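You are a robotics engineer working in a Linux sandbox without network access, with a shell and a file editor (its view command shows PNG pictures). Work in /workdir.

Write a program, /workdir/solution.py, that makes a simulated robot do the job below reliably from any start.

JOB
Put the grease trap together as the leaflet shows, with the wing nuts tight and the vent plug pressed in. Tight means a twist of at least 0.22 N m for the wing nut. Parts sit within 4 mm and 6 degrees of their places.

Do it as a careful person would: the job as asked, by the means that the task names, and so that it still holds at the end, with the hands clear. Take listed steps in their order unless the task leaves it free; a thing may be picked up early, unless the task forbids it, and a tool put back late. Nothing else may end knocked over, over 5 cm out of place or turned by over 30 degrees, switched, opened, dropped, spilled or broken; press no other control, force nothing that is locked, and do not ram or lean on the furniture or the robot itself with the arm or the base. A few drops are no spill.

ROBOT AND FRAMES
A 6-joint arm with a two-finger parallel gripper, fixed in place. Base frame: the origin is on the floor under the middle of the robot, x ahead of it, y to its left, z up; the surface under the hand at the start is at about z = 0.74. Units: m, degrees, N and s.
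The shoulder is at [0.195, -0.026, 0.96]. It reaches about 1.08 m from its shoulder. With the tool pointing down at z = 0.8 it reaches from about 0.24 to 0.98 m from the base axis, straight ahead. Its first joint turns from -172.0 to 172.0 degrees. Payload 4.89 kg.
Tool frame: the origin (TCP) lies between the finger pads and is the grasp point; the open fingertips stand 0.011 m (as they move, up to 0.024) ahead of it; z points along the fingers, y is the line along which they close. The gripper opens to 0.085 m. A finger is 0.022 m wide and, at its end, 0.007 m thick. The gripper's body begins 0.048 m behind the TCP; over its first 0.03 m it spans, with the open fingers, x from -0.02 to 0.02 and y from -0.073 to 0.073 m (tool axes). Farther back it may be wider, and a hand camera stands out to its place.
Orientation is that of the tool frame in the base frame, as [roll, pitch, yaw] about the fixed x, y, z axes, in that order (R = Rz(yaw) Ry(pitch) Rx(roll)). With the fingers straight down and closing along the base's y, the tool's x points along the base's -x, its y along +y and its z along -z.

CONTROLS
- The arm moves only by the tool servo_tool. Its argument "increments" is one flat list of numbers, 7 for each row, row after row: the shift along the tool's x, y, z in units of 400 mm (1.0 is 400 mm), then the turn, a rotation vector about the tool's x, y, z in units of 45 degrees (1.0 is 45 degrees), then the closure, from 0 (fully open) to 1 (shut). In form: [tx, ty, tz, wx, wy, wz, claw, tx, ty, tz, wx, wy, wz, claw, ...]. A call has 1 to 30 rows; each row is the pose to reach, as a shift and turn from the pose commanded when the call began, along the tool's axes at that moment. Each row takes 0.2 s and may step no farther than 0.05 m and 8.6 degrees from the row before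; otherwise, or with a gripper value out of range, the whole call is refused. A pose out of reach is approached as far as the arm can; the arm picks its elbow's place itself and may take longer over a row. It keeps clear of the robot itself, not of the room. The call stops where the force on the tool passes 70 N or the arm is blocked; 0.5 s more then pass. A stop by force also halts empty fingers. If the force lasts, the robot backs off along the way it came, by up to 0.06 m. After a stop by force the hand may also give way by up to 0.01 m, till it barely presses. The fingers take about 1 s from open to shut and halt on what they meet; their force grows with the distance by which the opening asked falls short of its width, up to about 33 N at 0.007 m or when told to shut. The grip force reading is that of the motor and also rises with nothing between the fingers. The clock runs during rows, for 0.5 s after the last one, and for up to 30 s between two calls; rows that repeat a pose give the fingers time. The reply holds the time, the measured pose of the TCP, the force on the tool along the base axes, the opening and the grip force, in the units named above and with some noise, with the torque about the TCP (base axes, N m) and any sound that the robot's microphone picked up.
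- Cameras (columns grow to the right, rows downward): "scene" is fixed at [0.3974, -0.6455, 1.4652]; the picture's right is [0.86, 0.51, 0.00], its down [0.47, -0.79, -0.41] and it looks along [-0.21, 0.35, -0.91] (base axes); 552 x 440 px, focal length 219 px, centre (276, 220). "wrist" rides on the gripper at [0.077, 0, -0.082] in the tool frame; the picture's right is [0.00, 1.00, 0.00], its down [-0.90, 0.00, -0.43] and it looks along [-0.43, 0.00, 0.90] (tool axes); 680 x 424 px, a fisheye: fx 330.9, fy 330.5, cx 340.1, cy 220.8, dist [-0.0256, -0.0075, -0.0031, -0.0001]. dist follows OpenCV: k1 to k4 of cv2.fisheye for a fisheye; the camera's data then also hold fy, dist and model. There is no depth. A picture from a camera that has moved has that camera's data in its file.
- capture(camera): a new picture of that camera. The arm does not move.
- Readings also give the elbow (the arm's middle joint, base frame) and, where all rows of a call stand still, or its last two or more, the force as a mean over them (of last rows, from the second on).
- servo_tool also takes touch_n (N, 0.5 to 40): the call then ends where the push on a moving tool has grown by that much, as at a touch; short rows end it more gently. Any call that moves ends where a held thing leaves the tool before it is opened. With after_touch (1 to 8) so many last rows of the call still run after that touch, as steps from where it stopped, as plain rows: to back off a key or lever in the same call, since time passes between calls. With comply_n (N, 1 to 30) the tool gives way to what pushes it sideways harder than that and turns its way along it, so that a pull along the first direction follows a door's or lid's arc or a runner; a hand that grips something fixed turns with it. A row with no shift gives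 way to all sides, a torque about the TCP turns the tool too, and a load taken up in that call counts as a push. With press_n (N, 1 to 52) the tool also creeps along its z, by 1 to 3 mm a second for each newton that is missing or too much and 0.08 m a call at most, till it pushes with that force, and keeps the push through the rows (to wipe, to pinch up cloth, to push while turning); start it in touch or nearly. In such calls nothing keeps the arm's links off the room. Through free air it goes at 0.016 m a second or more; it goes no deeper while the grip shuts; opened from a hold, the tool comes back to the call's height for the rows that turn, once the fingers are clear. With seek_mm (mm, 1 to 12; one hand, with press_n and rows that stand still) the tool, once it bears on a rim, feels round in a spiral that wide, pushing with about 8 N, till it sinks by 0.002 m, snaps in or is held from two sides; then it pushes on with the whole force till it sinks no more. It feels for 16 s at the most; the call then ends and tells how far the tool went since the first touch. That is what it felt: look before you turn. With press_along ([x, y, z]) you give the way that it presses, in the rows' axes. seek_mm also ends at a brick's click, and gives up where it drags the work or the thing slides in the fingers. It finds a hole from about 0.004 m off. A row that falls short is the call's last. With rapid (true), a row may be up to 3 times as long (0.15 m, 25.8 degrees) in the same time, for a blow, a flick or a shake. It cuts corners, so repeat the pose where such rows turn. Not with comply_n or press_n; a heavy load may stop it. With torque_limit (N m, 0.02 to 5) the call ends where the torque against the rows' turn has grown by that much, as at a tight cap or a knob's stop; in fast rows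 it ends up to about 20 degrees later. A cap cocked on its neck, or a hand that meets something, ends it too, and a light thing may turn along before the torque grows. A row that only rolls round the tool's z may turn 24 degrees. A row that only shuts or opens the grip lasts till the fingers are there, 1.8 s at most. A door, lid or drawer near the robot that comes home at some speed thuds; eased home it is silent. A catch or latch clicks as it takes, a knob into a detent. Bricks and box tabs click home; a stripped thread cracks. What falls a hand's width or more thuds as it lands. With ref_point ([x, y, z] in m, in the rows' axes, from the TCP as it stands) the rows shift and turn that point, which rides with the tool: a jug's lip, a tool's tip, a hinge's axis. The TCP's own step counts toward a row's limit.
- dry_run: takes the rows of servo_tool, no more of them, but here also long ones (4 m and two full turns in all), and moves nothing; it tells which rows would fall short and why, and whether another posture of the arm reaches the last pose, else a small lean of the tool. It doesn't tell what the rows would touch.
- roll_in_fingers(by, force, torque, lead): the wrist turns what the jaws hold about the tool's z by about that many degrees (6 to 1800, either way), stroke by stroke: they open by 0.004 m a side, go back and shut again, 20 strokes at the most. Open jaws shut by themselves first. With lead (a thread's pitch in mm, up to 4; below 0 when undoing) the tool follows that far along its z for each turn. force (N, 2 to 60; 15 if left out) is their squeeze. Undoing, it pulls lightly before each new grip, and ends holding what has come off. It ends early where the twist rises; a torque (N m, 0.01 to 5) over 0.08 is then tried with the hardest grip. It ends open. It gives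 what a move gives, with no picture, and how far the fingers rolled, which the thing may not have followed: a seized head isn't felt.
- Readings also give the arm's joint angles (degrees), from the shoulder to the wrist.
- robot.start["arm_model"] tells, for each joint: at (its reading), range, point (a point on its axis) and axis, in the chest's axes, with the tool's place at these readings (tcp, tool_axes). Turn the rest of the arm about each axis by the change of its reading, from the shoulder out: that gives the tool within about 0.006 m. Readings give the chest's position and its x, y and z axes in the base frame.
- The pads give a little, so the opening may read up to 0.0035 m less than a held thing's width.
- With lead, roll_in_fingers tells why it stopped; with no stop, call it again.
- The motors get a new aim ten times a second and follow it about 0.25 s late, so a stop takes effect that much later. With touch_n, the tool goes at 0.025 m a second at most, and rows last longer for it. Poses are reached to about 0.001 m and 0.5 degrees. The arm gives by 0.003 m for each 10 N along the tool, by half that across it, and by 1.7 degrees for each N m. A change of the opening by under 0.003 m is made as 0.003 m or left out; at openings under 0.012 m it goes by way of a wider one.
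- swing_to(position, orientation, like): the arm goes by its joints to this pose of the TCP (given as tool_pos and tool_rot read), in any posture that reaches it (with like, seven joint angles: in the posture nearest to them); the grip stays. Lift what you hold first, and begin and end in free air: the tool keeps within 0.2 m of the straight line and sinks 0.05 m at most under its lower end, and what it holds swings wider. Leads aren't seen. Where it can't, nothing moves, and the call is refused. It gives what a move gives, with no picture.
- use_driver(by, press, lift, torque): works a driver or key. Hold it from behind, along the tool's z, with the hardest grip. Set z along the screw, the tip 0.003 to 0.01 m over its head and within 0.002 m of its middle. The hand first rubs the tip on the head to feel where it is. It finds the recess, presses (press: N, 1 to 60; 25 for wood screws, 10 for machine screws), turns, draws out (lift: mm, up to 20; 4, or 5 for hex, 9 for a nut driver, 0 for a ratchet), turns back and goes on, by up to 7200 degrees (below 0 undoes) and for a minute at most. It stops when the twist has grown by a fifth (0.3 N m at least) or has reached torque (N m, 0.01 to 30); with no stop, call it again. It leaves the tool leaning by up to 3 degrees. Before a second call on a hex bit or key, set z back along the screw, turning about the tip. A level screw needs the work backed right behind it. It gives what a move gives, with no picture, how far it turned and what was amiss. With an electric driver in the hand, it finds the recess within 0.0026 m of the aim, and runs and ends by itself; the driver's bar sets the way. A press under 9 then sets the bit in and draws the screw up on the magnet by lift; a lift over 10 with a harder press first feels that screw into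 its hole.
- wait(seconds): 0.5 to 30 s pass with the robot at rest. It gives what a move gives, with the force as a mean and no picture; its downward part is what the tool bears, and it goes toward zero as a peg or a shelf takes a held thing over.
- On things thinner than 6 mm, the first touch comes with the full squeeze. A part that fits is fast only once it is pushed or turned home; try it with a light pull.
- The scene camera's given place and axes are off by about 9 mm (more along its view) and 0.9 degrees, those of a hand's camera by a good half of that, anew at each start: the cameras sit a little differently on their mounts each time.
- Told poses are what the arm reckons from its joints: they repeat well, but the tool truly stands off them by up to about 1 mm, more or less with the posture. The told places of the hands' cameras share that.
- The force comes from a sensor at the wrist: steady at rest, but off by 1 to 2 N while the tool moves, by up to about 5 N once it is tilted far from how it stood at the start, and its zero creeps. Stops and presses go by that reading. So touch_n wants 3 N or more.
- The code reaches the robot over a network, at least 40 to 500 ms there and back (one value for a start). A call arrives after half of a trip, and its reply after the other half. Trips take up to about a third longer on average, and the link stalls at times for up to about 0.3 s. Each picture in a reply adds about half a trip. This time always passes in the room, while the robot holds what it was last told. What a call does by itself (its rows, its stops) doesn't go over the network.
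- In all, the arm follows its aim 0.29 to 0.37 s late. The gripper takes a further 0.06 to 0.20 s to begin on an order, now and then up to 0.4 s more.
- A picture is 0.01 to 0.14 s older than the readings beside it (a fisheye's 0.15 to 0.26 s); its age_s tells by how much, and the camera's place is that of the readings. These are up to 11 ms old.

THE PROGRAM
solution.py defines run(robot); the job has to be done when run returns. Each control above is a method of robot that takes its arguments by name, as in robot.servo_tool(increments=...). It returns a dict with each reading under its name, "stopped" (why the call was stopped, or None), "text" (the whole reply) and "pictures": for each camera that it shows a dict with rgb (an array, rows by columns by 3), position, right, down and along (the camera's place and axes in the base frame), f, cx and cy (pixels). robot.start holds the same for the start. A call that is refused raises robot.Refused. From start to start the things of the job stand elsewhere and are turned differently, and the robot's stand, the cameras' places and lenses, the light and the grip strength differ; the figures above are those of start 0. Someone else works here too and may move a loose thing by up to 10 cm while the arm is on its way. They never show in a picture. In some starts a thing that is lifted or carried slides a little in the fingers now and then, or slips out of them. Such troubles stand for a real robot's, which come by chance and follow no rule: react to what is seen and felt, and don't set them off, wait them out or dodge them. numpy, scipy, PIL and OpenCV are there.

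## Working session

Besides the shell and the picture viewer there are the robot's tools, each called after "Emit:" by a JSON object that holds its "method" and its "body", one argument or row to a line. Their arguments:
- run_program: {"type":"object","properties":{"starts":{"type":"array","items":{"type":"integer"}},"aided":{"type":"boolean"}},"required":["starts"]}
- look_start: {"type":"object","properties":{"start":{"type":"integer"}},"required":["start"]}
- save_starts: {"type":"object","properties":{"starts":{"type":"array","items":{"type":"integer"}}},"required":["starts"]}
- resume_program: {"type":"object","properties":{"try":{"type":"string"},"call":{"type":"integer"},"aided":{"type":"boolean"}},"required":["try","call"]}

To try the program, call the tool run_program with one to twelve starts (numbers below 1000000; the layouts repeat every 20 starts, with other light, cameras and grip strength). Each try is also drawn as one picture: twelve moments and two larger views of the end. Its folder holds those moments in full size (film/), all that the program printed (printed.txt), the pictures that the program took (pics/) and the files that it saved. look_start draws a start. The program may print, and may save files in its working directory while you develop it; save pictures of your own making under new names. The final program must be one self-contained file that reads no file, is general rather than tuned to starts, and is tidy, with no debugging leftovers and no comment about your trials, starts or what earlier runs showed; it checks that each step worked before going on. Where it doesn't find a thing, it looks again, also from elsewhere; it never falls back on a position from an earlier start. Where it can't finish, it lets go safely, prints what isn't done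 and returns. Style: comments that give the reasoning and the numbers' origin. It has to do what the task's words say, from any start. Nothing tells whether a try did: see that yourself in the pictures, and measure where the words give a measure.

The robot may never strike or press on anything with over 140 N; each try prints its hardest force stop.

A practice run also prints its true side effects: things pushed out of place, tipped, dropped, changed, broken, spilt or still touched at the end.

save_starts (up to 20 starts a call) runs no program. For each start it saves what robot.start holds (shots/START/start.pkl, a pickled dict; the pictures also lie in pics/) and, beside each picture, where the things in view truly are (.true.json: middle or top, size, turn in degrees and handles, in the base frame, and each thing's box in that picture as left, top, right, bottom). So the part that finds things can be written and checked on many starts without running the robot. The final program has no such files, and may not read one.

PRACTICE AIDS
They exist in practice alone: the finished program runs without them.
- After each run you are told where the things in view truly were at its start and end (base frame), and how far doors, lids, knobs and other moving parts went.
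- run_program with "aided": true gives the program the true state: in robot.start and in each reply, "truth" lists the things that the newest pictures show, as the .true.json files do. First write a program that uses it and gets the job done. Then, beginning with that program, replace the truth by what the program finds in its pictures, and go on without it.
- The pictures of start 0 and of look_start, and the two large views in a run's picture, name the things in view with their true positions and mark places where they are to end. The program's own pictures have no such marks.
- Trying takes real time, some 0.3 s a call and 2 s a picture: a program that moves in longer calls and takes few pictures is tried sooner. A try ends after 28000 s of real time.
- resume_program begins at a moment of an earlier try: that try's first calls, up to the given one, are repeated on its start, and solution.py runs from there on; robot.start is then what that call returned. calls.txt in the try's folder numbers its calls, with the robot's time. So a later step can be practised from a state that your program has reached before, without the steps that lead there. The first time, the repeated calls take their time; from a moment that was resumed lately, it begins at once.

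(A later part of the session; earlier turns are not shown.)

Emit:
{"method": "run_program", "body": {
  "starts": [44,45,46,48,49,51,53,54,56,58,59,41]
}}

```text
start 44: the program ran to its end; ended at 1143 s after 416 calls; force stops 0; side effects: none; picture: runs/016_start44/film.png
truly, at the start (base frame, m): grease trap tank middle [0.586, -0.273, 0.806], turned -5.0 degrees; blue baffle middle [0.719, -0.481, 0.791], turned 23.0 degrees; yellow baffle middle [0.608, -0.527, 0.791], turned 23.0 degrees; green baffle middle [0.664, -0.504, 0.791], turned 23.0 degrees; strainer basket middle [0.52, -0.537, 0.789], turned -67.0 degrees; skimming cup middle [0.561, -0.634, 0.776], turned -67.0 degrees; inlet pipe middle [0.752, -0.597, 0.771], turned -67.0 degrees; outlet pipe middle [0.673, -0.63, 0.786], turned -67.0 degrees; trap lid middle [0.569, 0.14, 0.771], turned 32.0 degrees; wing nut middle [0.524, -0.072, 0.754], turned -149.0 degrees; wing nut middle [0.589, -0.013, 0.754], turned -69.0 degrees; wing nut middle [0.645, 0.008, 0.754], turned -69.0 degrees; wing nut middle [0.701, 0.03, 0.754], turned -69.0 degrees; vent plug middle [0.757, 0.052, 0.758], turned -69.0 degrees; grease trap parts tray middle [0.63, -0.567, 0.752], turned -67.0 degrees; grease trap leaflet middle [0.958, -0.239, 0.873], turned -93.0 degrees
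truly, at the end (base frame, m): grease trap tank middle [0.586, -0.273, 0.806], turned -5.0 degrees; trap lid middle [0.587, -0.273, 0.871], turned -5.0 degrees; wing nut middle [0.72, -0.333, 0.867], turned -162.0 degrees; wing nut middle [0.445, -0.309, 0.867], turned -8.0 degrees; wing nut middle [0.453, -0.213, 0.867], turned 18.0 degrees; wing nut middle [0.728, -0.238, 0.867], turned 17.0 degrees; vent plug middle [0.672, -0.281, 0.867], turned -75.0 degrees; grease trap leaflet middle [0.958, -0.239, 0.873], turned -93.0 degrees; grease trap parts tray middle [0.63, -0.567, 0.752], turned -67.0 degrees
The grease trap is put together.

start 45: the program ran to its end; ended at 1118 s after 413 calls; force stops 0; side effects: none; picture: runs/016_start45/film.png
truly, at the start (base frame, m): grease trap tank middle [0.646, -0.116, 0.806], turned 173.0 degrees; blue baffle middle [0.809, -0.357, 0.791], turned -2.0 degrees; yellow baffle middle [0.689, -0.353, 0.791], turned -2.0 degrees; green baffle middle [0.749, -0.355, 0.791], turned -2.0 degrees; strainer basket middle [0.605, -0.325, 0.789], turned -92.0 degrees; skimming cup middle [0.601, -0.43, 0.776], turned -92.0 degrees; inlet pipe middle [0.79, -0.477, 0.771], turned -92.0 degrees; outlet pipe middle [0.705, -0.473, 0.786], turned -92.0 degrees; trap lid middle [0.695, 0.346, 0.771], turned 67.0 degrees; wing nut middle [0.558, 0.048, 0.751], turned -116.0 degrees; wing nut middle [0.665, 0.13, 0.754], turned -90.0 degrees; wing nut middle [0.725, 0.13, 0.754], turned -90.0 degrees; wing nut middle [0.785, 0.13, 0.754], turned -90.0 degrees; vent plug middle [0.845, 0.13, 0.758], turned -90.0 degrees; grease trap parts tray middle [0.725, 0.21, 0.748], turned -90.0 degrees
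truly, at the end (base frame, m): grease trap tank middle [0.646, -0.116, 0.806], turned 173.0 degrees; trap lid middle [0.646, -0.117, 0.871], turned 173.0 degrees; wing nut middle [0.777, -0.181, 0.867], turned 13.0 degrees; wing nut middle [0.515, -0.051, 0.867], turned -171.0 degrees; wing nut middle [0.503, -0.146, 0.867], turned 13.0 degrees; wing nut middle [0.789, -0.085, 0.867], turned 50.0 degrees; vent plug middle [0.562, -0.106, 0.867], turned -97.0 degrees; grease trap parts tray middle [0.693, -0.398, 0.752], turned -92.0 degrees
The grease trap is put together.

start 46: the program ran to its end; ended at 1203 s after 397 calls; force stops 0; side effects: none; picture: runs/016_start46/film.png
truly, at the start (base frame, m): grease trap tank middle [0.456, 0.483, 0.806], turned 40.0 degrees; blue baffle middle [0.707, 0.372, 0.791], turned 51.0 degrees; yellow baffle middle [0.631, 0.279, 0.791], turned 51.0 degrees; green baffle middle [0.669, 0.325, 0.791], turned 51.0 degrees; strainer basket middle [0.557, 0.229, 0.789], turned -39.0 degrees; skimming cup middle [0.639, 0.163, 0.776], turned -39.0 degrees; inlet pipe middle [0.79, 0.284, 0.771], turned -39.0 degrees; outlet pipe middle [0.736, 0.219, 0.786], turned -39.0 degrees; trap lid middle [0.296, 0.835, 0.768], turned 42.0 degrees; wing nut middle [0.235, 0.382, 0.751], turned -144.0 degrees; wing nut middle [0.283, 0.641, 0.754], turned -47.0 degrees; wing nut middle [0.327, 0.681, 0.754], turned -47.0 degrees; wing nut middle [0.371, 0.722, 0.754], turned -47.0 degrees; vent plug middle [0.415, 0.763, 0.758], turned -47.0 degrees; grease trap parts tray middle [0.669, 0.254, 0.752], turned -39.0 degrees
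truly, at the end (base frame, m): grease trap tank middle [0.456, 0.483, 0.806], turned 40.0 degrees; trap lid middle [0.456, 0.483, 0.871], turned 40.0 degrees; wing nut middle [0.32, 0.43, 0.867], turned -85.0 degrees; wing nut middle [0.53, 0.609, 0.867], turned -90.0 degrees; wing nut middle [0.382, 0.357, 0.867], turned -84.0 degrees; wing nut middle [0.592, 0.536, 0.867], turned -89.0 degrees; vent plug middle [0.521, 0.538, 0.867], turned -62.0 degrees; grease trap leaflet middle [0.743, 0.637, 0.873], turned -44.0 degrees; grease trap parts tray middle [0.669, 0.254, 0.752], turned -39.0 degrees; grease trap parts tray middle [0.273, 0.74, 0.748], turned -47.0 degrees
The grease trap is put together.

start 48: the program ran to its end; ended at 1104 s after 399 calls; force stops 0; side effects: none; picture: runs/016_start48/film.png
truly, at the start (base frame, m): grease trap tank middle [0.638, -0.103, 0.806], turned -38.0 degrees; blue baffle middle [0.817, -0.405, 0.791], turned -4.0 degrees; yellow baffle middle [0.698, -0.396, 0.791], turned -4.0 degrees; green baffle middle [0.758, -0.4, 0.791], turned -4.0 degrees; strainer basket middle [0.615, -0.364, 0.789], turned -94.0 degrees; skimming cup middle [0.607, -0.469, 0.776], turned -94.0 degrees; inlet pipe middle [0.793, -0.523, 0.771], turned -94.0 degrees; outlet pipe middle [0.708, -0.517, 0.786], turned -94.0 degrees; trap lid middle [0.814, 0.304, 0.771], turned -5.0 degrees; wing nut middle [0.5, 0.159, 0.751], turned -143.0 degrees; wing nut middle [0.665, 0.13, 0.754], turned -90.0 degrees; wing nut middle [0.725, 0.13, 0.754], turned -90.0 degrees; wing nut middle [0.785, 0.13, 0.754], turned -90.0 degrees; vent plug middle [0.845, 0.13, 0.758], turned -90.0 degrees; grease trap parts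 tray middle [0.699, -0.441, 0.752], turned -94.0 degrees
truly, at the end (base frame, m): grease trap tank middle [0.638, -0.104, 0.806], turned -38.0 degrees; trap lid middle [0.638, -0.104, 0.871], turned -39.0 degrees; wing nut middle [0.559, 0.02, 0.867], turned -135.0 degrees; wing nut middle [0.716, -0.227, 0.867], turned 14.0 degrees; wing nut middle [0.5, -0.056, 0.867], turned 17.0 degrees; wing nut middle [0.776, -0.152, 0.867], turned 14.0 degrees; vent plug middle [0.705, -0.157, 0.867], turned -128.0 degrees; grease trap leaflet middle [1.003, -0.112, 0.873], turned -88.0 degrees; grease trap parts tray middle [0.699, -0.441, 0.752], turned -94.0 degrees
The grease trap is put together.

start 49: the program ran to its end; ended at 1152 s after 422 calls; force stops 0; side effects: none; picture: runs/016_start49/film.png
truly, at the start (base frame, m): grease trap tank middle [0.542, 0.472, 0.806], turned -111.0 degrees; blue baffle middle [0.799, 0.364, 0.791], turned 41.0 degrees; yellow baffle middle [0.709, 0.285, 0.791], turned 41.0 degrees; green baffle middle [0.754, 0.324, 0.791], turned 41.0 degrees; strainer basket middle [0.628, 0.248, 0.789], turned -49.0 degrees; skimming cup middle [0.697, 0.169, 0.776], turned -49.0 degrees; inlet pipe middle [0.867, 0.264, 0.771], turned -49.0 degrees; outlet pipe middle [0.803, 0.208, 0.786], turned -49.0 degrees; trap lid middle [0.338, 0.863, 0.771], turned 6.0 degrees; wing nut middle [0.293, 0.485, 0.751], turned 178.0 degrees; wing nut middle [0.378, 0.633, 0.754], turned -45.0 degrees; wing nut middle [0.421, 0.675, 0.754], turned -45.0 degrees; wing nut middle [0.463, 0.718, 0.754], turned -45.0 degrees; vent plug middle [0.505, 0.76, 0.758], turned -45.0 degrees; grease trap parts tray middle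 [0.742, 0.254, 0.752], turned -49.0 degrees
truly, at the end (base frame, m): grease trap tank middle [0.542, 0.472, 0.806], turned -111.0 degrees; trap lid middle [0.542, 0.472, 0.871], turned -111.0 degrees; wing nut middle [0.637, 0.583, 0.867], turned -89.0 degrees; wing nut middle [0.547, 0.618, 0.867], turned -85.0 degrees; wing nut middle [0.537, 0.326, 0.867], turned 61.0 degrees; wing nut middle [0.447, 0.361, 0.867], turned 85.0 degrees; vent plug middle [0.511, 0.392, 0.867], turned -21.0 degrees; grease trap parts tray middle [0.742, 0.254, 0.752], turned -49.0 degrees; grease trap leaflet middle [0.82, 0.644, 0.873], turned -55.0 degrees
The grease trap is put together.

start 51: the program ran to its end; ended at 1199 s after 407 calls; force stops 0; side effects: none; picture: runs/016_start51/film.png
truly, at the start (base frame, m): grease trap tank middle [0.436, 0.476, 0.806], turned 58.0 degrees; blue baffle middle [0.716, 0.341, 0.791], turned 53.0 degrees; yellow baffle middle [0.643, 0.245, 0.791], turned 53.0 degrees; green baffle middle [0.679, 0.293, 0.791], turned 53.0 degrees; strainer basket middle [0.572, 0.193, 0.789], turned -37.0 degrees; skimming cup middle [0.655, 0.129, 0.776], turned -37.0 degrees; inlet pipe middle [0.802, 0.256, 0.771], turned -37.0 degrees; outlet pipe middle [0.751, 0.188, 0.786], turned -37.0 degrees; trap lid middle [0.134, 0.753, 0.771], turned 46.0 degrees; wing nut middle [0.189, 0.385, 0.751], turned 73.0 degrees; wing nut middle [0.272, 0.598, 0.754], turned -45.0 degrees; wing nut middle [0.315, 0.64, 0.754], turned -45.0 degrees; wing nut middle [0.357, 0.682, 0.754], turned -45.0 degrees; vent plug middle [0.399, 0.725, 0.758], turned -45.0 degrees; grease trap parts tray middle [0.682, 0.222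, 0.752], turned -37.0 degrees
truly, at the end (base frame, m): grease trap tank middle [0.436, 0.476, 0.806], turned 58.0 degrees; green baffle middle [0.476, 0.54, 0.797], turned 58.0 degrees; trap lid middle [0.437, 0.476, 0.871], turned 58.0 degrees; wing nut middle [0.55, 0.567, 0.867], turned 76.0 degrees; wing nut middle [0.421, 0.599, 0.747], turned -18.0 degrees; wing nut middle [0.402, 0.334, 0.867], turned 81.0 degrees; wing nut middle [0.469, 0.618, 0.867], turned 108.0 degrees; vent plug middle [0.4, 0.725, 0.758], turned -45.0 degrees; grease trap parts tray middle [0.258, 0.697, 0.748], turned -45.0 degrees; grease trap leaflet middle [0.705, 0.651, 0.873], turned -44.0 degrees
Stopped, as the fingers met something on the way down to the wing nut. Not done: wing nut, vent plug.

start 53: the program ran to its end; ended at 201 s after 77 calls; force stops 0; side effects: none; picture: runs/016_start53/film.png
truly, at the start (base frame, m): grease trap tank middle [0.623, -0.426, 0.806], turned -48.0 degrees; blue baffle middle [0.497, -0.659, 0.791], turned -25.0 degrees; yellow baffle middle [0.388, -0.607, 0.791], turned -25.0 degrees; green baffle middle [0.442, -0.633, 0.791], turned -25.0 degrees; strainer basket middle [0.322, -0.548, 0.789], turned -115.0 degrees; skimming cup middle [0.277, -0.643, 0.776], turned -115.0 degrees; inlet pipe middle [0.431, -0.761, 0.771], turned -115.0 degrees; outlet pipe middle [0.355, -0.724, 0.786], turned -115.0 degrees; trap lid middle [0.897, -0.116, 0.771], turned -23.0 degrees; wing nut middle [0.765, -0.22, 0.754], turned -130.0 degrees; wing nut middle [0.811, -0.259, 0.754], turned -130.0 degrees; wing nut middle [0.856, -0.298, 0.754], turned -130.0 degrees; vent plug middle [0.902, -0.336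, 0.758], turned -130.0 degrees
truly, at the end (base frame, m): grease trap tank middle [0.623, -0.426, 0.806], turned -48.0 degrees; blue baffle middle [0.497, -0.659, 0.791], turned -26.0 degrees; yellow baffle middle [0.621, -0.425, 0.797], turned -48.0 degrees; green baffle middle [0.674, -0.481, 0.797], turned -48.0 degrees; strainer basket middle [0.322, -0.548, 0.789], turned -116.0 degrees; skimming cup middle [0.277, -0.643, 0.776], turned -116.0 degrees; inlet pipe middle [0.431, -0.761, 0.771], turned -116.0 degrees; outlet pipe middle [0.355, -0.724, 0.786], turned -116.0 degrees; trap lid middle [0.897, -0.116, 0.771], turned -23.0 degrees; wing nut middle [0.6, -0.217, 0.751], turned 61.0 degrees; wing nut middle [0.765, -0.22, 0.754], turned -130.0 degrees; wing nut middle [0.811, -0.259, 0.754], turned -130.0 degrees; wing nut middle [0.856, -0.298, 0.754], turned -130.0 degrees; vent plug middle [0.902, -0.336, 0.758], turned -130.0 degrees; grease trap leaflet middle [0.875, -0.607, 0.873], turned -136.0 degrees
Stopped, as no green baffle was found. Not done: green baffle, blue baffle, strainer basket, skimming cup, outlet pipe, inlet pipe, lid, wing nut, wing nut, wing nut, wing nut, vent plug.

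start 54: the program ran to its end; ended at 1118 s after 388 calls; force stops 0; side effects: none; picture: runs/016_start54/film.png
truly, at the start (base frame, m): grease trap tank middle [0.557, -0.512, 0.806], turned -68.0 degrees; blue baffle middle [0.447, -0.776, 0.791], turned -41.0 degrees; yellow baffle middle [0.356, -0.698, 0.791], turned -41.0 degrees; green baffle middle [0.401, -0.737, 0.791], turned -41.0 degrees; strainer basket middle [0.308, -0.624, 0.789], turned -131.0 degrees; skimming cup middle [0.239, -0.703, 0.776], turned -131.0 degrees; inlet pipe middle [0.357, -0.857, 0.771], turned -131.0 degrees; outlet pipe middle [0.293, -0.802, 0.786], turned -131.0 degrees; trap lid middle [0.915, -0.23, 0.771], turned -134.0 degrees; wing nut middle [0.484, -0.219, 0.751], turned 45.0 degrees; wing nut middle [0.704, -0.308, 0.754], turned -135.0 degrees; wing nut middle [0.746, -0.35, 0.754], turned -135.0 degrees; wing nut middle [0.788, -0.392, 0.754], turned -135.0 degrees; vent plug middle [0.831, -0.435, 0.758], turned -135.0 degrees
truly, at the end (base frame, m): grease trap tank middle [0.557, -0.512, 0.806], turned -68.0 degrees; trap lid middle [0.558, -0.512, 0.871], turned -68.0 degrees; wing nut middle [0.55, -0.366, 0.867], turned -17.0 degrees; wing nut middle [0.564, -0.658, 0.867], turned 165.0 degrees; wing nut middle [0.653, -0.622, 0.867], turned 164.0 degrees; wing nut middle [0.461, -0.402, 0.867], turned 169.0 degrees; vent plug middle [0.589, -0.591, 0.867], turned -159.0 degrees; grease trap leaflet middle [0.833, -0.659, 0.873], turned -135.0 degrees; grease trap parts tray middle [0.33, -0.735, 0.752], turned -131.0 degrees
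The grease trap is put together.

start 56: the program ran to its end; ended at 1245 s after 400 calls; force stops 0; side effects: none; picture: runs/016_start56/film.png
truly, at the start (base frame, m): grease trap tank middle [0.473, -0.542, 0.806], turned -138.0 degrees; blue baffle middle [0.391, -0.849, 0.791], turned -46.0 degrees; yellow baffle middle [0.308, -0.763, 0.791], turned -46.0 degrees; green baffle middle [0.349, -0.806, 0.791], turned -46.0 degrees; strainer basket middle [0.267, -0.684, 0.789], turned -136.0 degrees; skimming cup middle [0.191, -0.757, 0.776], turned -136.0 degrees; inlet pipe middle [0.294, -0.922, 0.771], turned -136.0 degrees; outlet pipe middle [0.235, -0.861, 0.786], turned -136.0 degrees; trap lid middle [0.859, -0.346, 0.771], turned -68.0 degrees; wing nut middle [0.436, -0.311, 0.751], turned 78.0 degrees; wing nut middle [0.633, -0.378, 0.754], turned -135.0 degrees; wing nut middle [0.675, -0.421, 0.754], turned -135.0 degrees; wing nut middle [0.718, -0.463, 0.754], turned -135.0 degrees; vent plug middle [0.76, -0.506, 0.758], turned -135.0 degrees
truly, at the end (base frame, m): grease trap tank middle [0.473, -0.542, 0.806], turned -138.0 degrees; trap lid middle [0.472, -0.543, 0.871], turned -138.0 degrees; wing nut middle [0.608, -0.486, 0.867], turned -180.0 degrees; wing nut middle [0.544, -0.414, 0.867], turned 1.0 degrees; wing nut middle [0.402, -0.67, 0.867], turned -28.0 degrees; wing nut middle [0.338, -0.599, 0.867], turned 152.0 degrees; vent plug middle [0.409, -0.599, 0.867], turned 132.0 degrees; grease trap parts tray middle [0.279, -0.798, 0.752], turned -136.0 degrees; grease trap leaflet middle [0.751, -0.739, 0.873], turned -137.0 degrees
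The grease trap is put together.

start 58: the program ran to its end; ended at 1211 s after 396 calls; force stops 0; side effects: none; picture: runs/016_start58/film.png
truly, at the start (base frame, m): grease trap tank middle [0.642, -0.249, 0.806], turned -177.0 degrees; blue baffle middle [0.752, -0.477, 0.791], turned -3.0 degrees; yellow baffle middle [0.632, -0.471, 0.791], turned -3.0 degrees; green baffle middle [0.692, -0.474, 0.791], turned -3.0 degrees; strainer basket middle [0.549, -0.443, 0.789], turned -93.0 degrees; skimming cup middle [0.544, -0.547, 0.776], turned -93.0 degrees; inlet pipe middle [0.732, -0.596, 0.771], turned -93.0 degrees; outlet pipe middle [0.647, -0.592, 0.786], turned -93.0 degrees; trap lid middle [0.71, 0.182, 0.771], turned -26.0 degrees; wing nut middle [0.463, -0.048, 0.751], turned 164.0 degrees; wing nut middle [0.615, -0.02, 0.754], turned -90.0 degrees; wing nut middle [0.675, -0.02, 0.754], turned -90.0 degrees; wing nut middle [0.735, -0.02, 0.754], turned -90.0 degrees; vent plug middle [0.795, -0.019, 0.758], turned -90.0 degrees; grease trap parts tray middle [0.635, -0.517, 0.752], turned -93.0 degrees
truly, at the end (base frame, m): grease trap tank middle [0.642, -0.249, 0.806], turned -177.0 degrees; trap lid middle [0.641, -0.249, 0.871], turned -177.0 degrees; wing nut middle [0.502, -0.209, 0.867], turned 171.0 degrees; wing nut middle [0.783, -0.29, 0.867], turned 25.0 degrees; wing nut middle [0.778, -0.194, 0.867], turned 27.0 degrees; wing nut middle [0.507, -0.304, 0.867], turned -6.0 degrees; vent plug middle [0.556, -0.253, 0.867], turned -72.0 degrees; grease trap parts tray middle [0.635, -0.517, 0.752], turned -93.0 degrees; grease trap parts tray middle [0.675, 0.06, 0.748], turned -90.0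 degrees; grease trap leaflet middle [0.954, -0.314, 0.873], turned -93.0 degrees
The grease trap is put together.

start 59: the program ran to its end; ended at 1127 s after 393 calls; force stops 0; side effects: none; picture: runs/016_start59/film.png
truly, at the start (base frame, m): grease trap tank middle [0.723, 0.06, 0.806], turned 174.0 degrees; blue baffle middle [0.811, -0.249, 0.791], turned -4.0 degrees; yellow baffle middle [0.691, -0.241, 0.791], turned -4.0 degrees; green baffle middle [0.751, -0.245, 0.791], turned -4.0 degrees; strainer basket middle [0.608, -0.211, 0.789], turned -94.0 degrees; skimming cup middle [0.601, -0.316, 0.776], turned -94.0 degrees; inlet pipe middle [0.788, -0.368, 0.771], turned -94.0 degrees; outlet pipe middle [0.703, -0.363, 0.786], turned -94.0 degrees; trap lid middle [0.692, 0.412, 0.771], turned 161.0 degrees; wing nut middle [0.496, 0.093, 0.751], turned 8.0 degrees; wing nut middle [0.625, 0.239, 0.754], turned -92.0 degrees; wing nut middle [0.685, 0.236, 0.754], turned -92.0 degrees; wing nut middle [0.745, 0.234, 0.754], turned -92.0 degrees; vent plug middle [0.805, 0.233, 0.758], turned -92.0 degrees; grease trap parts tray middle [0.687, 0.316, 0.748], turned -92.0 degrees
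truly, at the end (base frame, m): grease trap tank middle [0.723, 0.06, 0.806], turned 174.0 degrees; trap lid middle [0.724, 0.06, 0.871], turned 174.0 degrees; wing nut middle [0.591, 0.122, 0.867], turned 45.0 degrees; wing nut middle [0.856, -0.001, 0.867], turned 47.0 degrees; wing nut middle [0.865, 0.094, 0.867], turned 47.0 degrees; wing nut middle [0.581, 0.026, 0.867], turned 48.0 degrees; vent plug middle [0.639, 0.068, 0.867], turned -98.0 degrees; grease trap parts tray middle [0.688, 0.316, 0.748], turned -92.0 degrees; grease trap leaflet middle [0.995, -0.015, 0.873], turned -90.0 degrees
The grease trap is put together.

start 41: the program ran to its end; ended at 1162 s after 408 calls; force stops 0; side effects: none; picture: runs/016_start41/film.png
truly, at the start (base frame, m): grease trap tank middle [0.389, -0.623, 0.806], turned 133.0 degrees; blue baffle middle [0.23, -0.854, 0.791], turned -38.0 degrees; yellow baffle middle [0.135, -0.781, 0.791], turned -38.0 degrees; green baffle middle [0.182, -0.818, 0.791], turned -38.0 degrees; strainer basket middle [0.083, -0.709, 0.789], turned -128.0 degrees; skimming cup middle [0.019, -0.792, 0.776], turned -128.0 degrees; inlet pipe middle [0.144, -0.94, 0.771], turned -128.0 degrees; outlet pipe middle [0.077, -0.888, 0.786], turned -128.0 degrees; trap lid middle [0.683, -0.343, 0.771], turned 164.0 degrees; wing nut middle [0.36, -0.448, 0.751], turned -37.0 degrees; wing nut middle [0.461, -0.419, 0.754], turned -136.0 degrees; wing nut middle [0.503, -0.462, 0.754], turned -136.0 degrees; wing nut middle [0.544, -0.506, 0.754], turned -136.0 degrees; vent plug middle [0.586, -0.549, 0.758], turned -137.0 degrees
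truly, at the end (base frame, m): grease trap tank middle [0.389, -0.623, 0.806], turned 133.0 degrees; trap lid middle [0.387, -0.622, 0.871], turned 133.0 degrees; wing nut middle [0.448, -0.756, 0.867], turned -22.0 degrees; wing nut middle [0.329, -0.49, 0.867], turned -26.0 degrees; wing nut middle [0.518, -0.691, 0.867], turned -21.0 degrees; wing nut middle [0.259, -0.555, 0.867], turned -25.0 degrees; vent plug middle [0.329, -0.56, 0.867], turned -124.0 degrees; grease trap parts tray middle [0.561, -0.407, 0.748], turned -136.0 degrees; grease trap leaflet middle [0.607, -0.808, 0.873], turned -136.0 degrees; grease trap parts tray middle [0.111, -0.82, 0.752], turned -128.0 degrees
The grease trap is put together.
```

```bash
cd /workdir/dev; ls; wc -l p*.py dbg.py; ls /workdir; ls /workdir/tries 2>/dev/null | tail -20; cat ev.sh
```

```text
G10.pkl
build.sh
cl.py
dbg.py
e1.py
e2.py
e3.py
e4.py
e5.py
e6.py
ed.py
ev.sh
explib.py
hd.py
lg.py
m0.txt
m1.txt
mock.py
mounts.pkl
moved.py
old
ov.py
p1_geom.py
p2_view.py
p2b_search.py
p3_things.py
p4_arm.py
p5_find.py
p6_job.py
shots.py
show.py
strip.py
t1.py
t10.py
t11.py
t12.py
t13.py
t14.py
t15.py
t16.py
t17.py
t18.py
t19.py
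t2.py
t20.py
t21.py
t22.py
t23.py
t24.py
t25.py
t26.py
t27.py
t28.py
t29.py
t3.py
t30.py
t4.py
t5.py
t6.py
t7.py
t8.py
t9.py
vis.py
x1.py
x2.py
x3.py
  245 p1_geom.py
  197 p2_view.py
   50 p2b_search.py
  156 p3_things.py
  156 p4_arm.py
  229 p5_find.py
  434 p6_job.py
   38 dbg.py
 1505 total
__pycache__
dev
pics
runs
shots
solution.py
start0
v
#!/bin/bash
# ev.sh RUN first last pattern
awk -v a=$2 -v b=$3 '/^[0-9]/{n=$1} /^#/{if(n>=a&&n<=b)print n, $0}' /workdir/runs/$1/calls.log | grep -E "$4" | sed "s/'//g; s/ 0.00 0.00//g; s/\.\([0-9]\)[0-9] /.\1 /g" | cut -c1-${5:-170}
```

```bash
cd /workdir/dev; cat p6_job.py
```

```text
# ----------------------------------------------------------------------------------------------
# The job
# ----------------------------------------------------------------------------------------------

CARRY = 0.905      # the height of a carried part's foot: 15 mm over the lid's handle on the tank
LEANING = 1.0      # the height at which a hand that leans far over passes everything with its camera
TIGHT = 0.32       # N m: half as much again as is asked, for the thread's friction and the sensor's error
TRIES = 5


def room(hand, points, obstacles):
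    """The least gap from the hand, given by its points, and the wrist to the obstacles."""
    points, joints = hand(points), wrist_joints(hand)[0]
    gaps = [min(gap(points, *obstacle), gap(joints, *obstacle) - WRIST_GIRTH) for obstacle in obstacles]
    return min(*gaps, joints[:, 2].min() - WRIST_GIRTH - TRAY)


def awkward(hand, points, obstacles, wrist=0):
    """A cost for working at this pose: for lack of room or reach, and for the last joint's way from wrist."""
    stretch, heading, angle = posture(hand.raised(0.03))
    free = room(hand, points, obstacles) / MM
    # The leaflet and the wall stand behind the kit. So the camera is best kept on the robot's
    # side, and the hand shouldn't lean outward by more than 20 degrees.
    camera_out, _, fingers_out = turn(z=heading)[:, 0] @ hand.R
    return (0.3 * max(0, 15 - free) + 3 * max(0, 5 - free) + 3 * max(0, camera_out) + 100 * max(0, -fingers_out - 0.35)
            + 10 * max(0, stretch - STRETCH) / MM + 0.02 * abs(angle - wrist) + 20 * max(0, abs(angle) - WRIST_RANGE + 4))


def upright_pitch(lay):
    """The hand's pitch at which a part that lies so in the tool frame stands upright."""
    return np.degrees(np.arctan2(-lay.R[0, 2], -lay.R[2, 2]))


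def rolled(start, degrees, sink=0.0, rate=24):
    """Rows that roll the tool about its z, which tightens for positive degrees, and sink it along z."""
    count = int(np.ceil(abs(degrees) / rate))
    return [start * Pose([0, 0, sink * k / count], turn(z=degrees * k / count)) for k in range(1, count + 1)]


class Job:
    def __init__(self, robot):
        self.arm = Arm(robot)
        self.bench = Bench(self.arm)
        self.part = None           # what is in the hand
        self.held = None           # its pose in the tool frame
        self.bias = None           # from its pose as the hand camera shows it to the true one
        self.match = 0.0           # the support of its fit in the hand when it was gripped
        self.origin = None         # where it was taken from
        self.turned = 0.0          # how far the latest nut has been turned
        self.barred = []           # poses that the hand didn't get down to

    def cost(self, hand, points, obstacles):
        """How awkward a grip at this pose is. The trays' pegs and clips are only known by touch."""
        return awkward(hand, points, obstacles) + 30 * sum(
            apart(hand, other) < 20 * MM and np.linalg.norm(spin_of(hand.R @ other.R.T)) < np.radians(25) for other in self.barred)

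    def plan(self, part, pose, seat):
        """The least awkward way to take the part and put it in: its pose and its seat, each turned
        to suit the hand, and the grasp. The hand leans only where reach or room call for it."""
        points, seat_pose = hand_points(part.opening), self.bench.tank * seat
        loose, fixed = self.bench.obstacles(pose.p, but=pose), self.bench.obstacles(seat_pose.p)
        ways = []
        for pitch in 0, 10, -10, -20, -30:
            # In the tank there is room for the fingers only along the seat's y. A nut may go on
            # any way round, best with the wrist wound back for a long first turn.
            step, wrist = (30, -150) if part is NUT else (180, 0)
            put = {j: awkward(seat_pose.turned(j) * part.grasp(pitch), points, fixed, wrist) for j in range(0, 360, step)}
            for k in range(0, 360, part.period or 15):
                j = k if part is LID else min(put, key=put.get)
                grasp = part.grasp(pitch)
                cost = self.cost(pose.turned(k) * grasp, points, loose) + put[j] + 0.3 * abs(pitch)
                ways.append((cost, pose.turned(k), grasp, seat.turned(j)))
        best = min(ways, key=lambda way: way[0])
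        _say('plan', part.name, 'cost %.1f' % best[0], 'tilt %.0f' % (180 - best[2].tilt), 'j6 %.0f' % wrist_angle(best[1] * best[2]))  #DBG
        return best[1:]

    def hover(self, part, pose, seat):
        """Brings the open fingers to 15 mm over the part; returns the plan."""
        pose, grasp, seat = self.plan(part, pose, seat)
        self.arm.travel((pose * grasp).raised(part.top - part.grip_z + 22 * MM), CLEAR, part.opening)
        return pose, grasp, seat

    def approach(self, part, seat):
        """Brings the open fingers over the part. It is measured from two views at right angles, the
        second from just over it; they agree only if it hasn't been moved in between."""
        arm, bench = self.arm, self.bench
        for attempt in range(TRIES):
            place = bench.place_of(part)
            pose, grasp, _ = self.plan(part, upright(place.p, place.yaw), seat)
            far = bench.look_for(place, 1.07 - place.p[2], bench.outward(pose.yaw + 90))
            seen = bench.sight([far], part, place)
            if attempt or not seen or self.lies_badly(part, seen, seat):      # one view may mistake how it lies
                side = bench.look_for(seen or place, 1.02 - place.p[2], bench.outward(pose.yaw))
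                seen = bench.sight([far, side], part, seen or place)
                if seen and self.lies_badly(part, seen, seat):
                    self.set_aside(part, seen)
                    continue
            if not seen:
                continue
            pose, grasp, turned_seat = self.hover(part, seen, seat)
            near = arm.look()
            pose = fit_edges([far, near], part, pose, part.leeway, ROUGH).pose
            _c = fit_edges([near], part, pose, (0,) * 6, (2,)); _say('near', _ps(seen), _ps(pose), 0, 0, round(_c.support, 2), _c.count); _truth(part, pose)  #DBG
            # The lid's long edges would fit anywhere along them, so it is known by its vent.
            if facing([near], pose, VENT) if part is LID else fit_edges([near], part, pose, (0,) * 6, (2,)).support > 0.8 * part.doubt:
                return pose, grasp, turned_seat
        raise Trouble(f"the {part.name} couldn't be made out from near by")

    def lies_badly(self, part, place, seat):
        """Whether the part has tipped over, or is a nut that leaves the hand no room for a grip on its hub."""
        if part is not NUT or place.tilt > 45:
            return place.tilt > 45
        pose, grasp, _ = self.plan(part, place, seat)
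        return room(pose * grasp, hand_points(part.opening), self.bench.obstacles(pose.p, but=pose)) < 4 * MM

    def plan_aside(self, part, pose, opening):
        """The least awkward way to take a part that lies badly and to set it on the spare spot: the
        hand's pose for the first and its rotation for the second. To stand a part up, the hand leans one
        way and then the other. With no room for that, the part is first laid down in a better direction."""
        bench, width = self.bench, 2 * part.size
        points, pitches = hand_points(opening), range(-60, 61, 10)

        def stances(point, floor, yaws):
            obstacles, found = bench.obstacles(point, but=pose), {}
            for yaw, pitch in product(yaws, pitches):
                hand = pinch(point, width, yaw, pitch)
                lift = max(0, floor + 3 * MM - hand(points)[:, 2].min())      # the fingers grow as they shut
                cost = self.cost(hand.raised(lift), points, obstacles) + 0.1 * (lift / MM) ** 2 + 0.1 * abs(pitch)
                found[yaw, pitch] = cost, hand.raised(lift)
            return sorted(found.items(), key=lambda item: item[1][0])

        fallen = pose.tilt > 45
        floor = np.clip(pose(part.corners)[:, 2].min(), TABLE, TRAY)
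        takes = stances(pose(UP * part.grip_z), floor, pose.yaw + np.arange(90, 450, 180 if fallen else 15))
        puts = stances(bench.spare + UP * (part.height + part.grip_z), TRAY, range(0, 360, 30))
        best_yaw = next(yaw for (yaw, pitch), _ in puts if pitch == -50)
        ways = []
        for (yaw, pitch), (cost, hand) in takes:
            stands = upright_pitch(hand.inverse() * pose)
            ways += [(cost + more + 15 * ((stands - lean) / part.tipping()) ** 4, hand, down.R) for (_, lean), (more, down) in puts]
            if fallen and abs(stands - 90) < 35:
                ways.append((cost + 60 + 0.1 * abs(stands - 90), hand, hand_rotation(best_yaw, stands - 90)))
        best = min(ways, key=lambda way: way[0])
        _say('aside', 'cost %.1f' % best[0], _ps(pose), _ps(best[1]), _ps(Pose(R=best[2])), 'tilt after %.0f' % (Pose(R=best[2]) * best[1].inverse() * pose).tilt); _truth(part, pose)  #DBG
        return best[1:]

    def set_aside(self, part, pose):
        """Takes the part by its widest side and sets it down on the spare spot, to be taken anew from there."""
        arm, bench = self.arm, self.bench
        opening = 2 * part.size + 16 * MM
        hand, R = self.plan_aside(part, pose, opening)
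        arm.travel(hand.at_height(LEANING), LEANING, opening)
        self.shut_on(part, hand, opening, 10 * MM)      # it may lie between the tray's clips
        bench.forget(part, pose)
        held = arm.pose.inverse() * pose
        corners = Pose(R=R)(held(part.corners))
        down = Pose(bench.spare - [*corners.mean(0)[:2], corners[:, 2].min()], R)
        bench.places[part].insert(0, down * held)
        arm.move(arm.aim.raised(20 * MM), step=5 * MM)
        arm.travel(down.at_height(LEANING), LEANING)
        arm.lower(down.p[2] - 5 * MM)
        arm.grip(opening)
        arm.move(arm.aim.at_height(LEANING))

    def shut_on(self, part, hand, opening, short):
        """From over the part: down to the hand's pose, or at most short of it, and shut."""
        arm = self.arm
        arm.move(hand.at_height(arm.aim.p[2]))
        if arm.lower(hand.p[2]) and arm.pose.p[2] > hand.p[2] + short:
            self.barred.append(hand)
            raise Trouble(f"the fingers met something on the way down to the {part.name}")
        arm.grip(0)
        if arm.opening < 0.5 * part.width:
            arm.grip(opening)
            raise Trouble(f"the fingers missed the {part.name}")

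    def holding(self, part):
        """The pads give, so the opening reads up to 3.5 mm short of the width."""
        return max(0.5 * part.width, part.width - 4 * MM) < self.arm.opening < part.width + 3 * MM

    def take(self, part, pose, grasp):
        arm = self.arm
        self.shut_on(part, pose * grasp, part.opening, 3 * MM)
        if not self.holding(part):
            arm.grip(part.opening)
            raise Trouble(f"the {part.name} sits badly between the fingers")
        view = arm.look()
        # The pads centre the part and square it up; only in their own plane does it stay as it lay.
        lay = arm.pose.inverse() * pose
        self.part, self.origin = part, pose
        self.held = Pose(lay.p * [1, 0, 1], turn(y=upright_pitch(lay)) @ FINGERS_DOWN)
        self.match = 0.0
        self.bias = self.in_hand(view, self.held).inverse() * self.held
        _say('gripped', _ps(self.bias), round(self.match, 2)); _truth(part, arm.pose * self.held)  #DBG
        self.bench.forget(part, pose)
        arm.move(arm.aim.raised(20 * MM), step=5 * MM)      # gently out of its holder

    def in_hand(self, view, guess):
        """The held part's pose in the tool frame, as the view shows it. Its weight draws it down between
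        the pads, and it may swing there; in a short part that neither shows nor matters."""
        part = self.part
        if part in BAFFLES:
            return baffle_in_hand(view, part, guess)
        view = view.behind(finger_boxes(part.width + 4 * MM))      # the camera sees into the gap between the pads

        def fit_from(down, swing):
            pose = view.tool * guess * Pose([0, 0, -down], turn(y=swing))
            return fit_edges([view], Held(part), pose, (0, 0.5, 4, 0, 3 * part.long, 0), (6, 4, 3, 2))

        # The fit at the moment of gripping tells how well the model can match.
        fit = fit_from(0, 0)
        self.match = self.match or fit.support
        if fit.support < 0.8 * self.match:
            slides = product(np.arange(0, part.top - part.grip_z + 7 * MM, 5 * MM), (0, 4, -4, 8, -8) if part.long else (0,))
            other = best_of(fit_from(*slide) for slide in slides)
            fit = other if other.support > fit.support + 0.15 else fit
        _say('  in hand', round(fit.support, 2), fit.count)  #DBG
        return view.tool.inverse() * fit.pose if fit.support > 0.6 * self.match else guess

    def tank_shows(self, view, overview):
        return self.bench.follow_tank(view.behind(view.screens + [self.held(self.part.corners)]), overview)

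    def carry(self, goal, clearance=0.0):
        """Takes the held part to over the goal."""
        hand = goal * self.held.inverse()
        hand = hand.raised(CARRY + clearance - goal(self.part.corners)[:, 2].min())
        self.arm.travel(hand, hand.p[2] - clearance)

    def line_up(self, seat):
        """Carries the part to over its seat, with a fresh look at both the tank and the part in the hand."""
        arm, bench, part = self.arm, self.bench, self.part
        for _ in range(TRIES):
            tank = bench.tank
            if part is LID:      # it hides what is under it, so the look is taken from beside the tank
                side = tank.R[:, 1] * np.sign(tank.R[:, 1] @ (SHOULDER - tank.p))
                self.carry((tank * seat).shifted(0.19 * side), 0.05)
            else:
                self.carry(tank * seat)
            view = arm.look()
            _was = self.held  #DBG
            self.held = self.in_hand(view, self.held * self.bias.inverse()) * self.bias
            _say('slide', _ps(_was.inverse() * self.held)); _truth(part, view.tool * self.held)  #DBG
            if not self.tank_shows(view, False):
                arm.travel(bench.from_above(), CLEAR)
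                if not self.tank_shows(arm.look(), True):
                    continue
            if apart(tank, bench.tank) < 3 * MM:
                return self.carry(bench.tank * seat)
        raise Trouble("the tank couldn't be made out")

    def put(self, seat):
        """Lowers the held part into its seat and lets go."""
        arm, part = self.arm, self.part
        self.line_up(seat)
        target = self.bench.tank * seat
        goal = target * self.held.inverse()
        entry = goal.raised(part.rim + 4 * MM - seat.p[2] + part.height)
        on_rim = arm.lower(entry.p[2], 0.02)
        # A baffle has 1.5 mm of play between the walls. Pushing on one that is caught at an end would
        # swing it in the fingers, so it is lifted and tried a little farther along instead.
        for nudge in (0, 2, -2, 4, -4) if part in BAFFLES else (0,) * (not on_rim):
            arm.move(arm.aim.at_height(entry.p[2]))
            arm.settle(entry.shifted(nudge * MM * target.R[:, 0]), self.held([0, 0, -part.height]))
            arm.lower(goal.p[2] - part.slack - 2 * MM)
            on_rim = arm.pose.p[2] > entry.p[2] - 12 * MM
            _say('down', nudge, _ps(target.inverse() * arm.pose * self.held))  #DBG
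            if not on_rim:
                break
        if self.holding(part) and arm.pose.p[2] > goal.p[2] + part.slack and not (on_rim and part in BAFFLES):
            arm.press(part.push, seek_mm=5)
            _say('sought', _ps(target.inverse() * arm.pose * self.held))  #DBG
        # The plug's push is more than the pads hold, so they end anywhere along it; feel() has the last word.
        deepest = 20 * MM if part is PLUG else part.slack
        if not self.holding(part) or not -deepest < arm.pose.p[2] - goal.p[2] < part.slack:
            raise Trouble(f"the {part.name} didn't go into its place")
        arm.grip(part.opening)
        self.part = None

    def feel(self, part, seat):
        """Sets the fingertips on the part's top and pushes it home; returns how far it stands proud."""
        arm, opening = self.arm, max(0.0, part.width - 9 * MM)
        top = (self.bench.tank * seat).raised(part.top + finger_reach(opening)) * Pose(R=FINGERS_DOWN)
        above = top.raised(15 * MM)
        arm.travel(above, above.p[2], opening)
        if arm.lower(top.p[2] - 6 * MM, 2 * MM) and arm.pose.p[2] > top.p[2] + 1.5 * MM:
            arm.press(part.push)
        proud = arm.pose.p[2] - top.p[2]
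        _say('feel', part.name, '%.1f' % (proud * 1000))  #DBG
        return proud

    def check_seat(self, part, seat):
        proud = self.feel(part, seat)
        if abs(proud) > 2.5 * MM:
            raise Astray(f"the {part.name} isn't seated", (self.bench.tank * seat).raised(proud) if proud > 0 else None)

    def check_lid(self, seat):
        """Checks the lid by sight. From now on it hides the gasket, and the tank is followed by it."""
        bench = self.bench
        for across in 90, 0, 45:
            view = bench.look_at(bench.tank.p, 0.24, bench.outward(bench.tank.yaw + across), -15)
            fit = fit_edges([view], LID, bench.tank * seat, (3, 3, 0, 0, 0, 1), ROUGH)
            lid = facing([view], fit.pose, VENT)
            _say('lid', _ps(bench.tank.inverse() * fit.pose), round(fit.support, 2), fit.count)  #DBG
            if lid and abs(wrap(lid.yaw - bench.tank.yaw)) > 90:
                raise Astray("the lid's vent is at the wrong end", lid)
            if lid:
                bench.landmark = LID, bench.tank.inverse() * lid
                return
        raise Trouble("the lid couldn't be made out on the tank")

    def start_nut(self, seat):
        """Gives the nut that rests on its stud the first turn, under a light push so that the thread catches."""
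        arm = self.arm
        arm.settle(self.bench.tank * seat * NUT.grasp())      # a new grip, upright and on the stud's axis
        arm.grip(0)
        if not self.holding(NUT):
            raise Astray("the wing nut isn't on its stud", None)
        arm.press(4, 5)
        self.turned = WRIST_RANGE - 3 - wrist_angle(arm.aim)
        arm.send(rolled(arm.aim, self.turned), press_n=4, torque_limit=0.15)
        arm.grip(WINGS)

    def screw_down(self, seat):
        """Runs the nut down to the lid, half a turn a stroke. The rows of a stroke only roll, since
        torque_limit watches the axis of their first turn, however slight that is."""
        arm = self.arm
        hand = self.bench.tank * seat * NUT.grasp()
        whole = 360 * THREAD / PITCH
        arm.move(Pose(hand.p, hand_rotation(hand_yaw(arm.aim.R))).at_height(arm.aim.p[2]))
        while self.turned < 1.5 * whole:
            # The hand yields to the stud's sideways push, by 2/3 of the arm's give of 0.15 mm a newton.
            top = arm.aim.shifted(0.1 * MM * arm.force).at_height(hand.p[2] - THREAD * min(1, self.turned / whole))
            back = [arm.aim, top] + rolled(top, -180 * (wrist_angle(top) > 180 - WRIST_RANGE))
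            sweep = WRIST_RANGE - 3 - wrist_angle(back[-1])
            forth = rolled(back[-1], sweep, PITCH * sweep / 360)
            claws = [1 - WINGS / FULL_OPENING] * (len(back) + 1) + [1] * (len(forth) + 3)
            bound = arm.send(back + back[-1:] * 2 + forth + forth[-1:] * 2, claws, torque_limit=0.12)
            self.turned += wrist_angle(arm.pose) - wrist_angle(back[-1])
            if bound:
                _say('bound', round(self.turned), bound)  #DBG
                arm.grip(WINGS)
                if self.turned > 0.7 * whole:      # sooner than that, it can't be the lid
                    return
                break
            if not self.holding(NUT):
                raise Astray("the wing nut came off its stud", None)
        arm.grip(WINGS)
        raise Trouble("the wing nut doesn't run down its thread")

    def tighten(self):
        """Turns in small steps till the twist, read at rest, is enough. It rises by up to 0.025 N m a degree."""
        arm = self.arm
        if wrist_angle(arm.aim) > 20:
            arm.run(rolled(arm.aim, -180))
        idle = arm.twist
        arm.grip(0)
        while (twist := abs(arm.twist - idle)) < TIGHT:
            if wrist_angle(arm.aim) > WRIST_RANGE - 10:
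                raise Trouble("the wing nut doesn't get tight")
            rows = rolled(arm.aim, np.clip((TIGHT - twist) / 0.025, 2, 8), rate=6)
            arm.run(rows + rows[-1:] * 2)
        _say('tight %.3f idle %.3f' % (twist, idle))  #DBG
        arm.grip(WINGS)

    def recover(self):
        """After a trouble: straight up, and an empty hand is known to be empty."""
        arm = self.arm
        if self.part and not self.holding(self.part):
            self.bench.places[self.part].insert(0, arm.pose * self.held)
            self.part = None
        if not self.part and arm.claw == 1 and arm.opening > 1.5 * MM:
            arm.grip(min(FULL_OPENING, arm.opening + 15 * MM))
        arm.send(arm.path([arm.aim.at_height(max(arm.aim.p[2], CLEAR))], 0.01))

    def install(self, part, seat):
        """One step of the leaflet. After a trouble it is taken up again from where the part then is."""
        placed, stuck, last = False, None, None
        for _ in range(TRIES):
            try:
                if not placed:
                    if not self.part:
                        pose, grasp, turned_seat = self.hover(part, stuck, seat) if stuck else self.approach(part, seat)
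                        stuck = None
                        self.take(part, pose, grasp)
                    self.put(turned_seat)
                    if part is NUT:
                        self.start_nut(turned_seat)
                    placed = True
                if part is NUT:
                    self.screw_down(turned_seat)
                    self.tighten()
                else:
                    self.check_seat(part, turned_seat)
                if part is LID:
                    self.check_lid(seat)
                self.bench.fitted.append((part, seat))
                return
            except Missing:
                raise
            except Trouble as trouble:
                _say('TROUBLE', trouble)  #DBG
                last = trouble
                if isinstance(trouble, Astray):
                    placed, stuck = False, trouble.pose
                self.recover()
        raise last

    def finish(self):
        """Puts back what is still in the hand and leaves the hand open, well over the bench."""
        arm = self.arm
        if self.part:
            self.carry(self.origin)
            arm.lower((self.origin * self.held.inverse()).p[2] - 6 * MM)
            arm.grip(self.part.opening)
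        arm.travel(arm.aim.at_height(max(arm.aim.p[2], 1.02)), 1.02, FULL_OPENING)


def run(robot):
    job = Job(robot)
    try:
        job.bench.survey()
        for part, seat in STEPS:
            job.install(part, seat)
        print("The grease trap is put together.")
    except (Trouble, robot.Refused) as trouble:
        left = ", ".join(part.name for part, _ in STEPS[len(job.bench.fitted):])
        print(f"Stopped, as {trouble}. Not done: {left}.")
    try:
        job.finish()
    except (Trouble, robot.Refused) as trouble:
        print(f"The hand isn't clear, as {trouble}.")
    job.arm.look(); _say('END', [(t['name'], t['centre'], t['foot_top_z'], t['yaw'], t['tilt']) for t in _spy.truth or []])  #DBG
```

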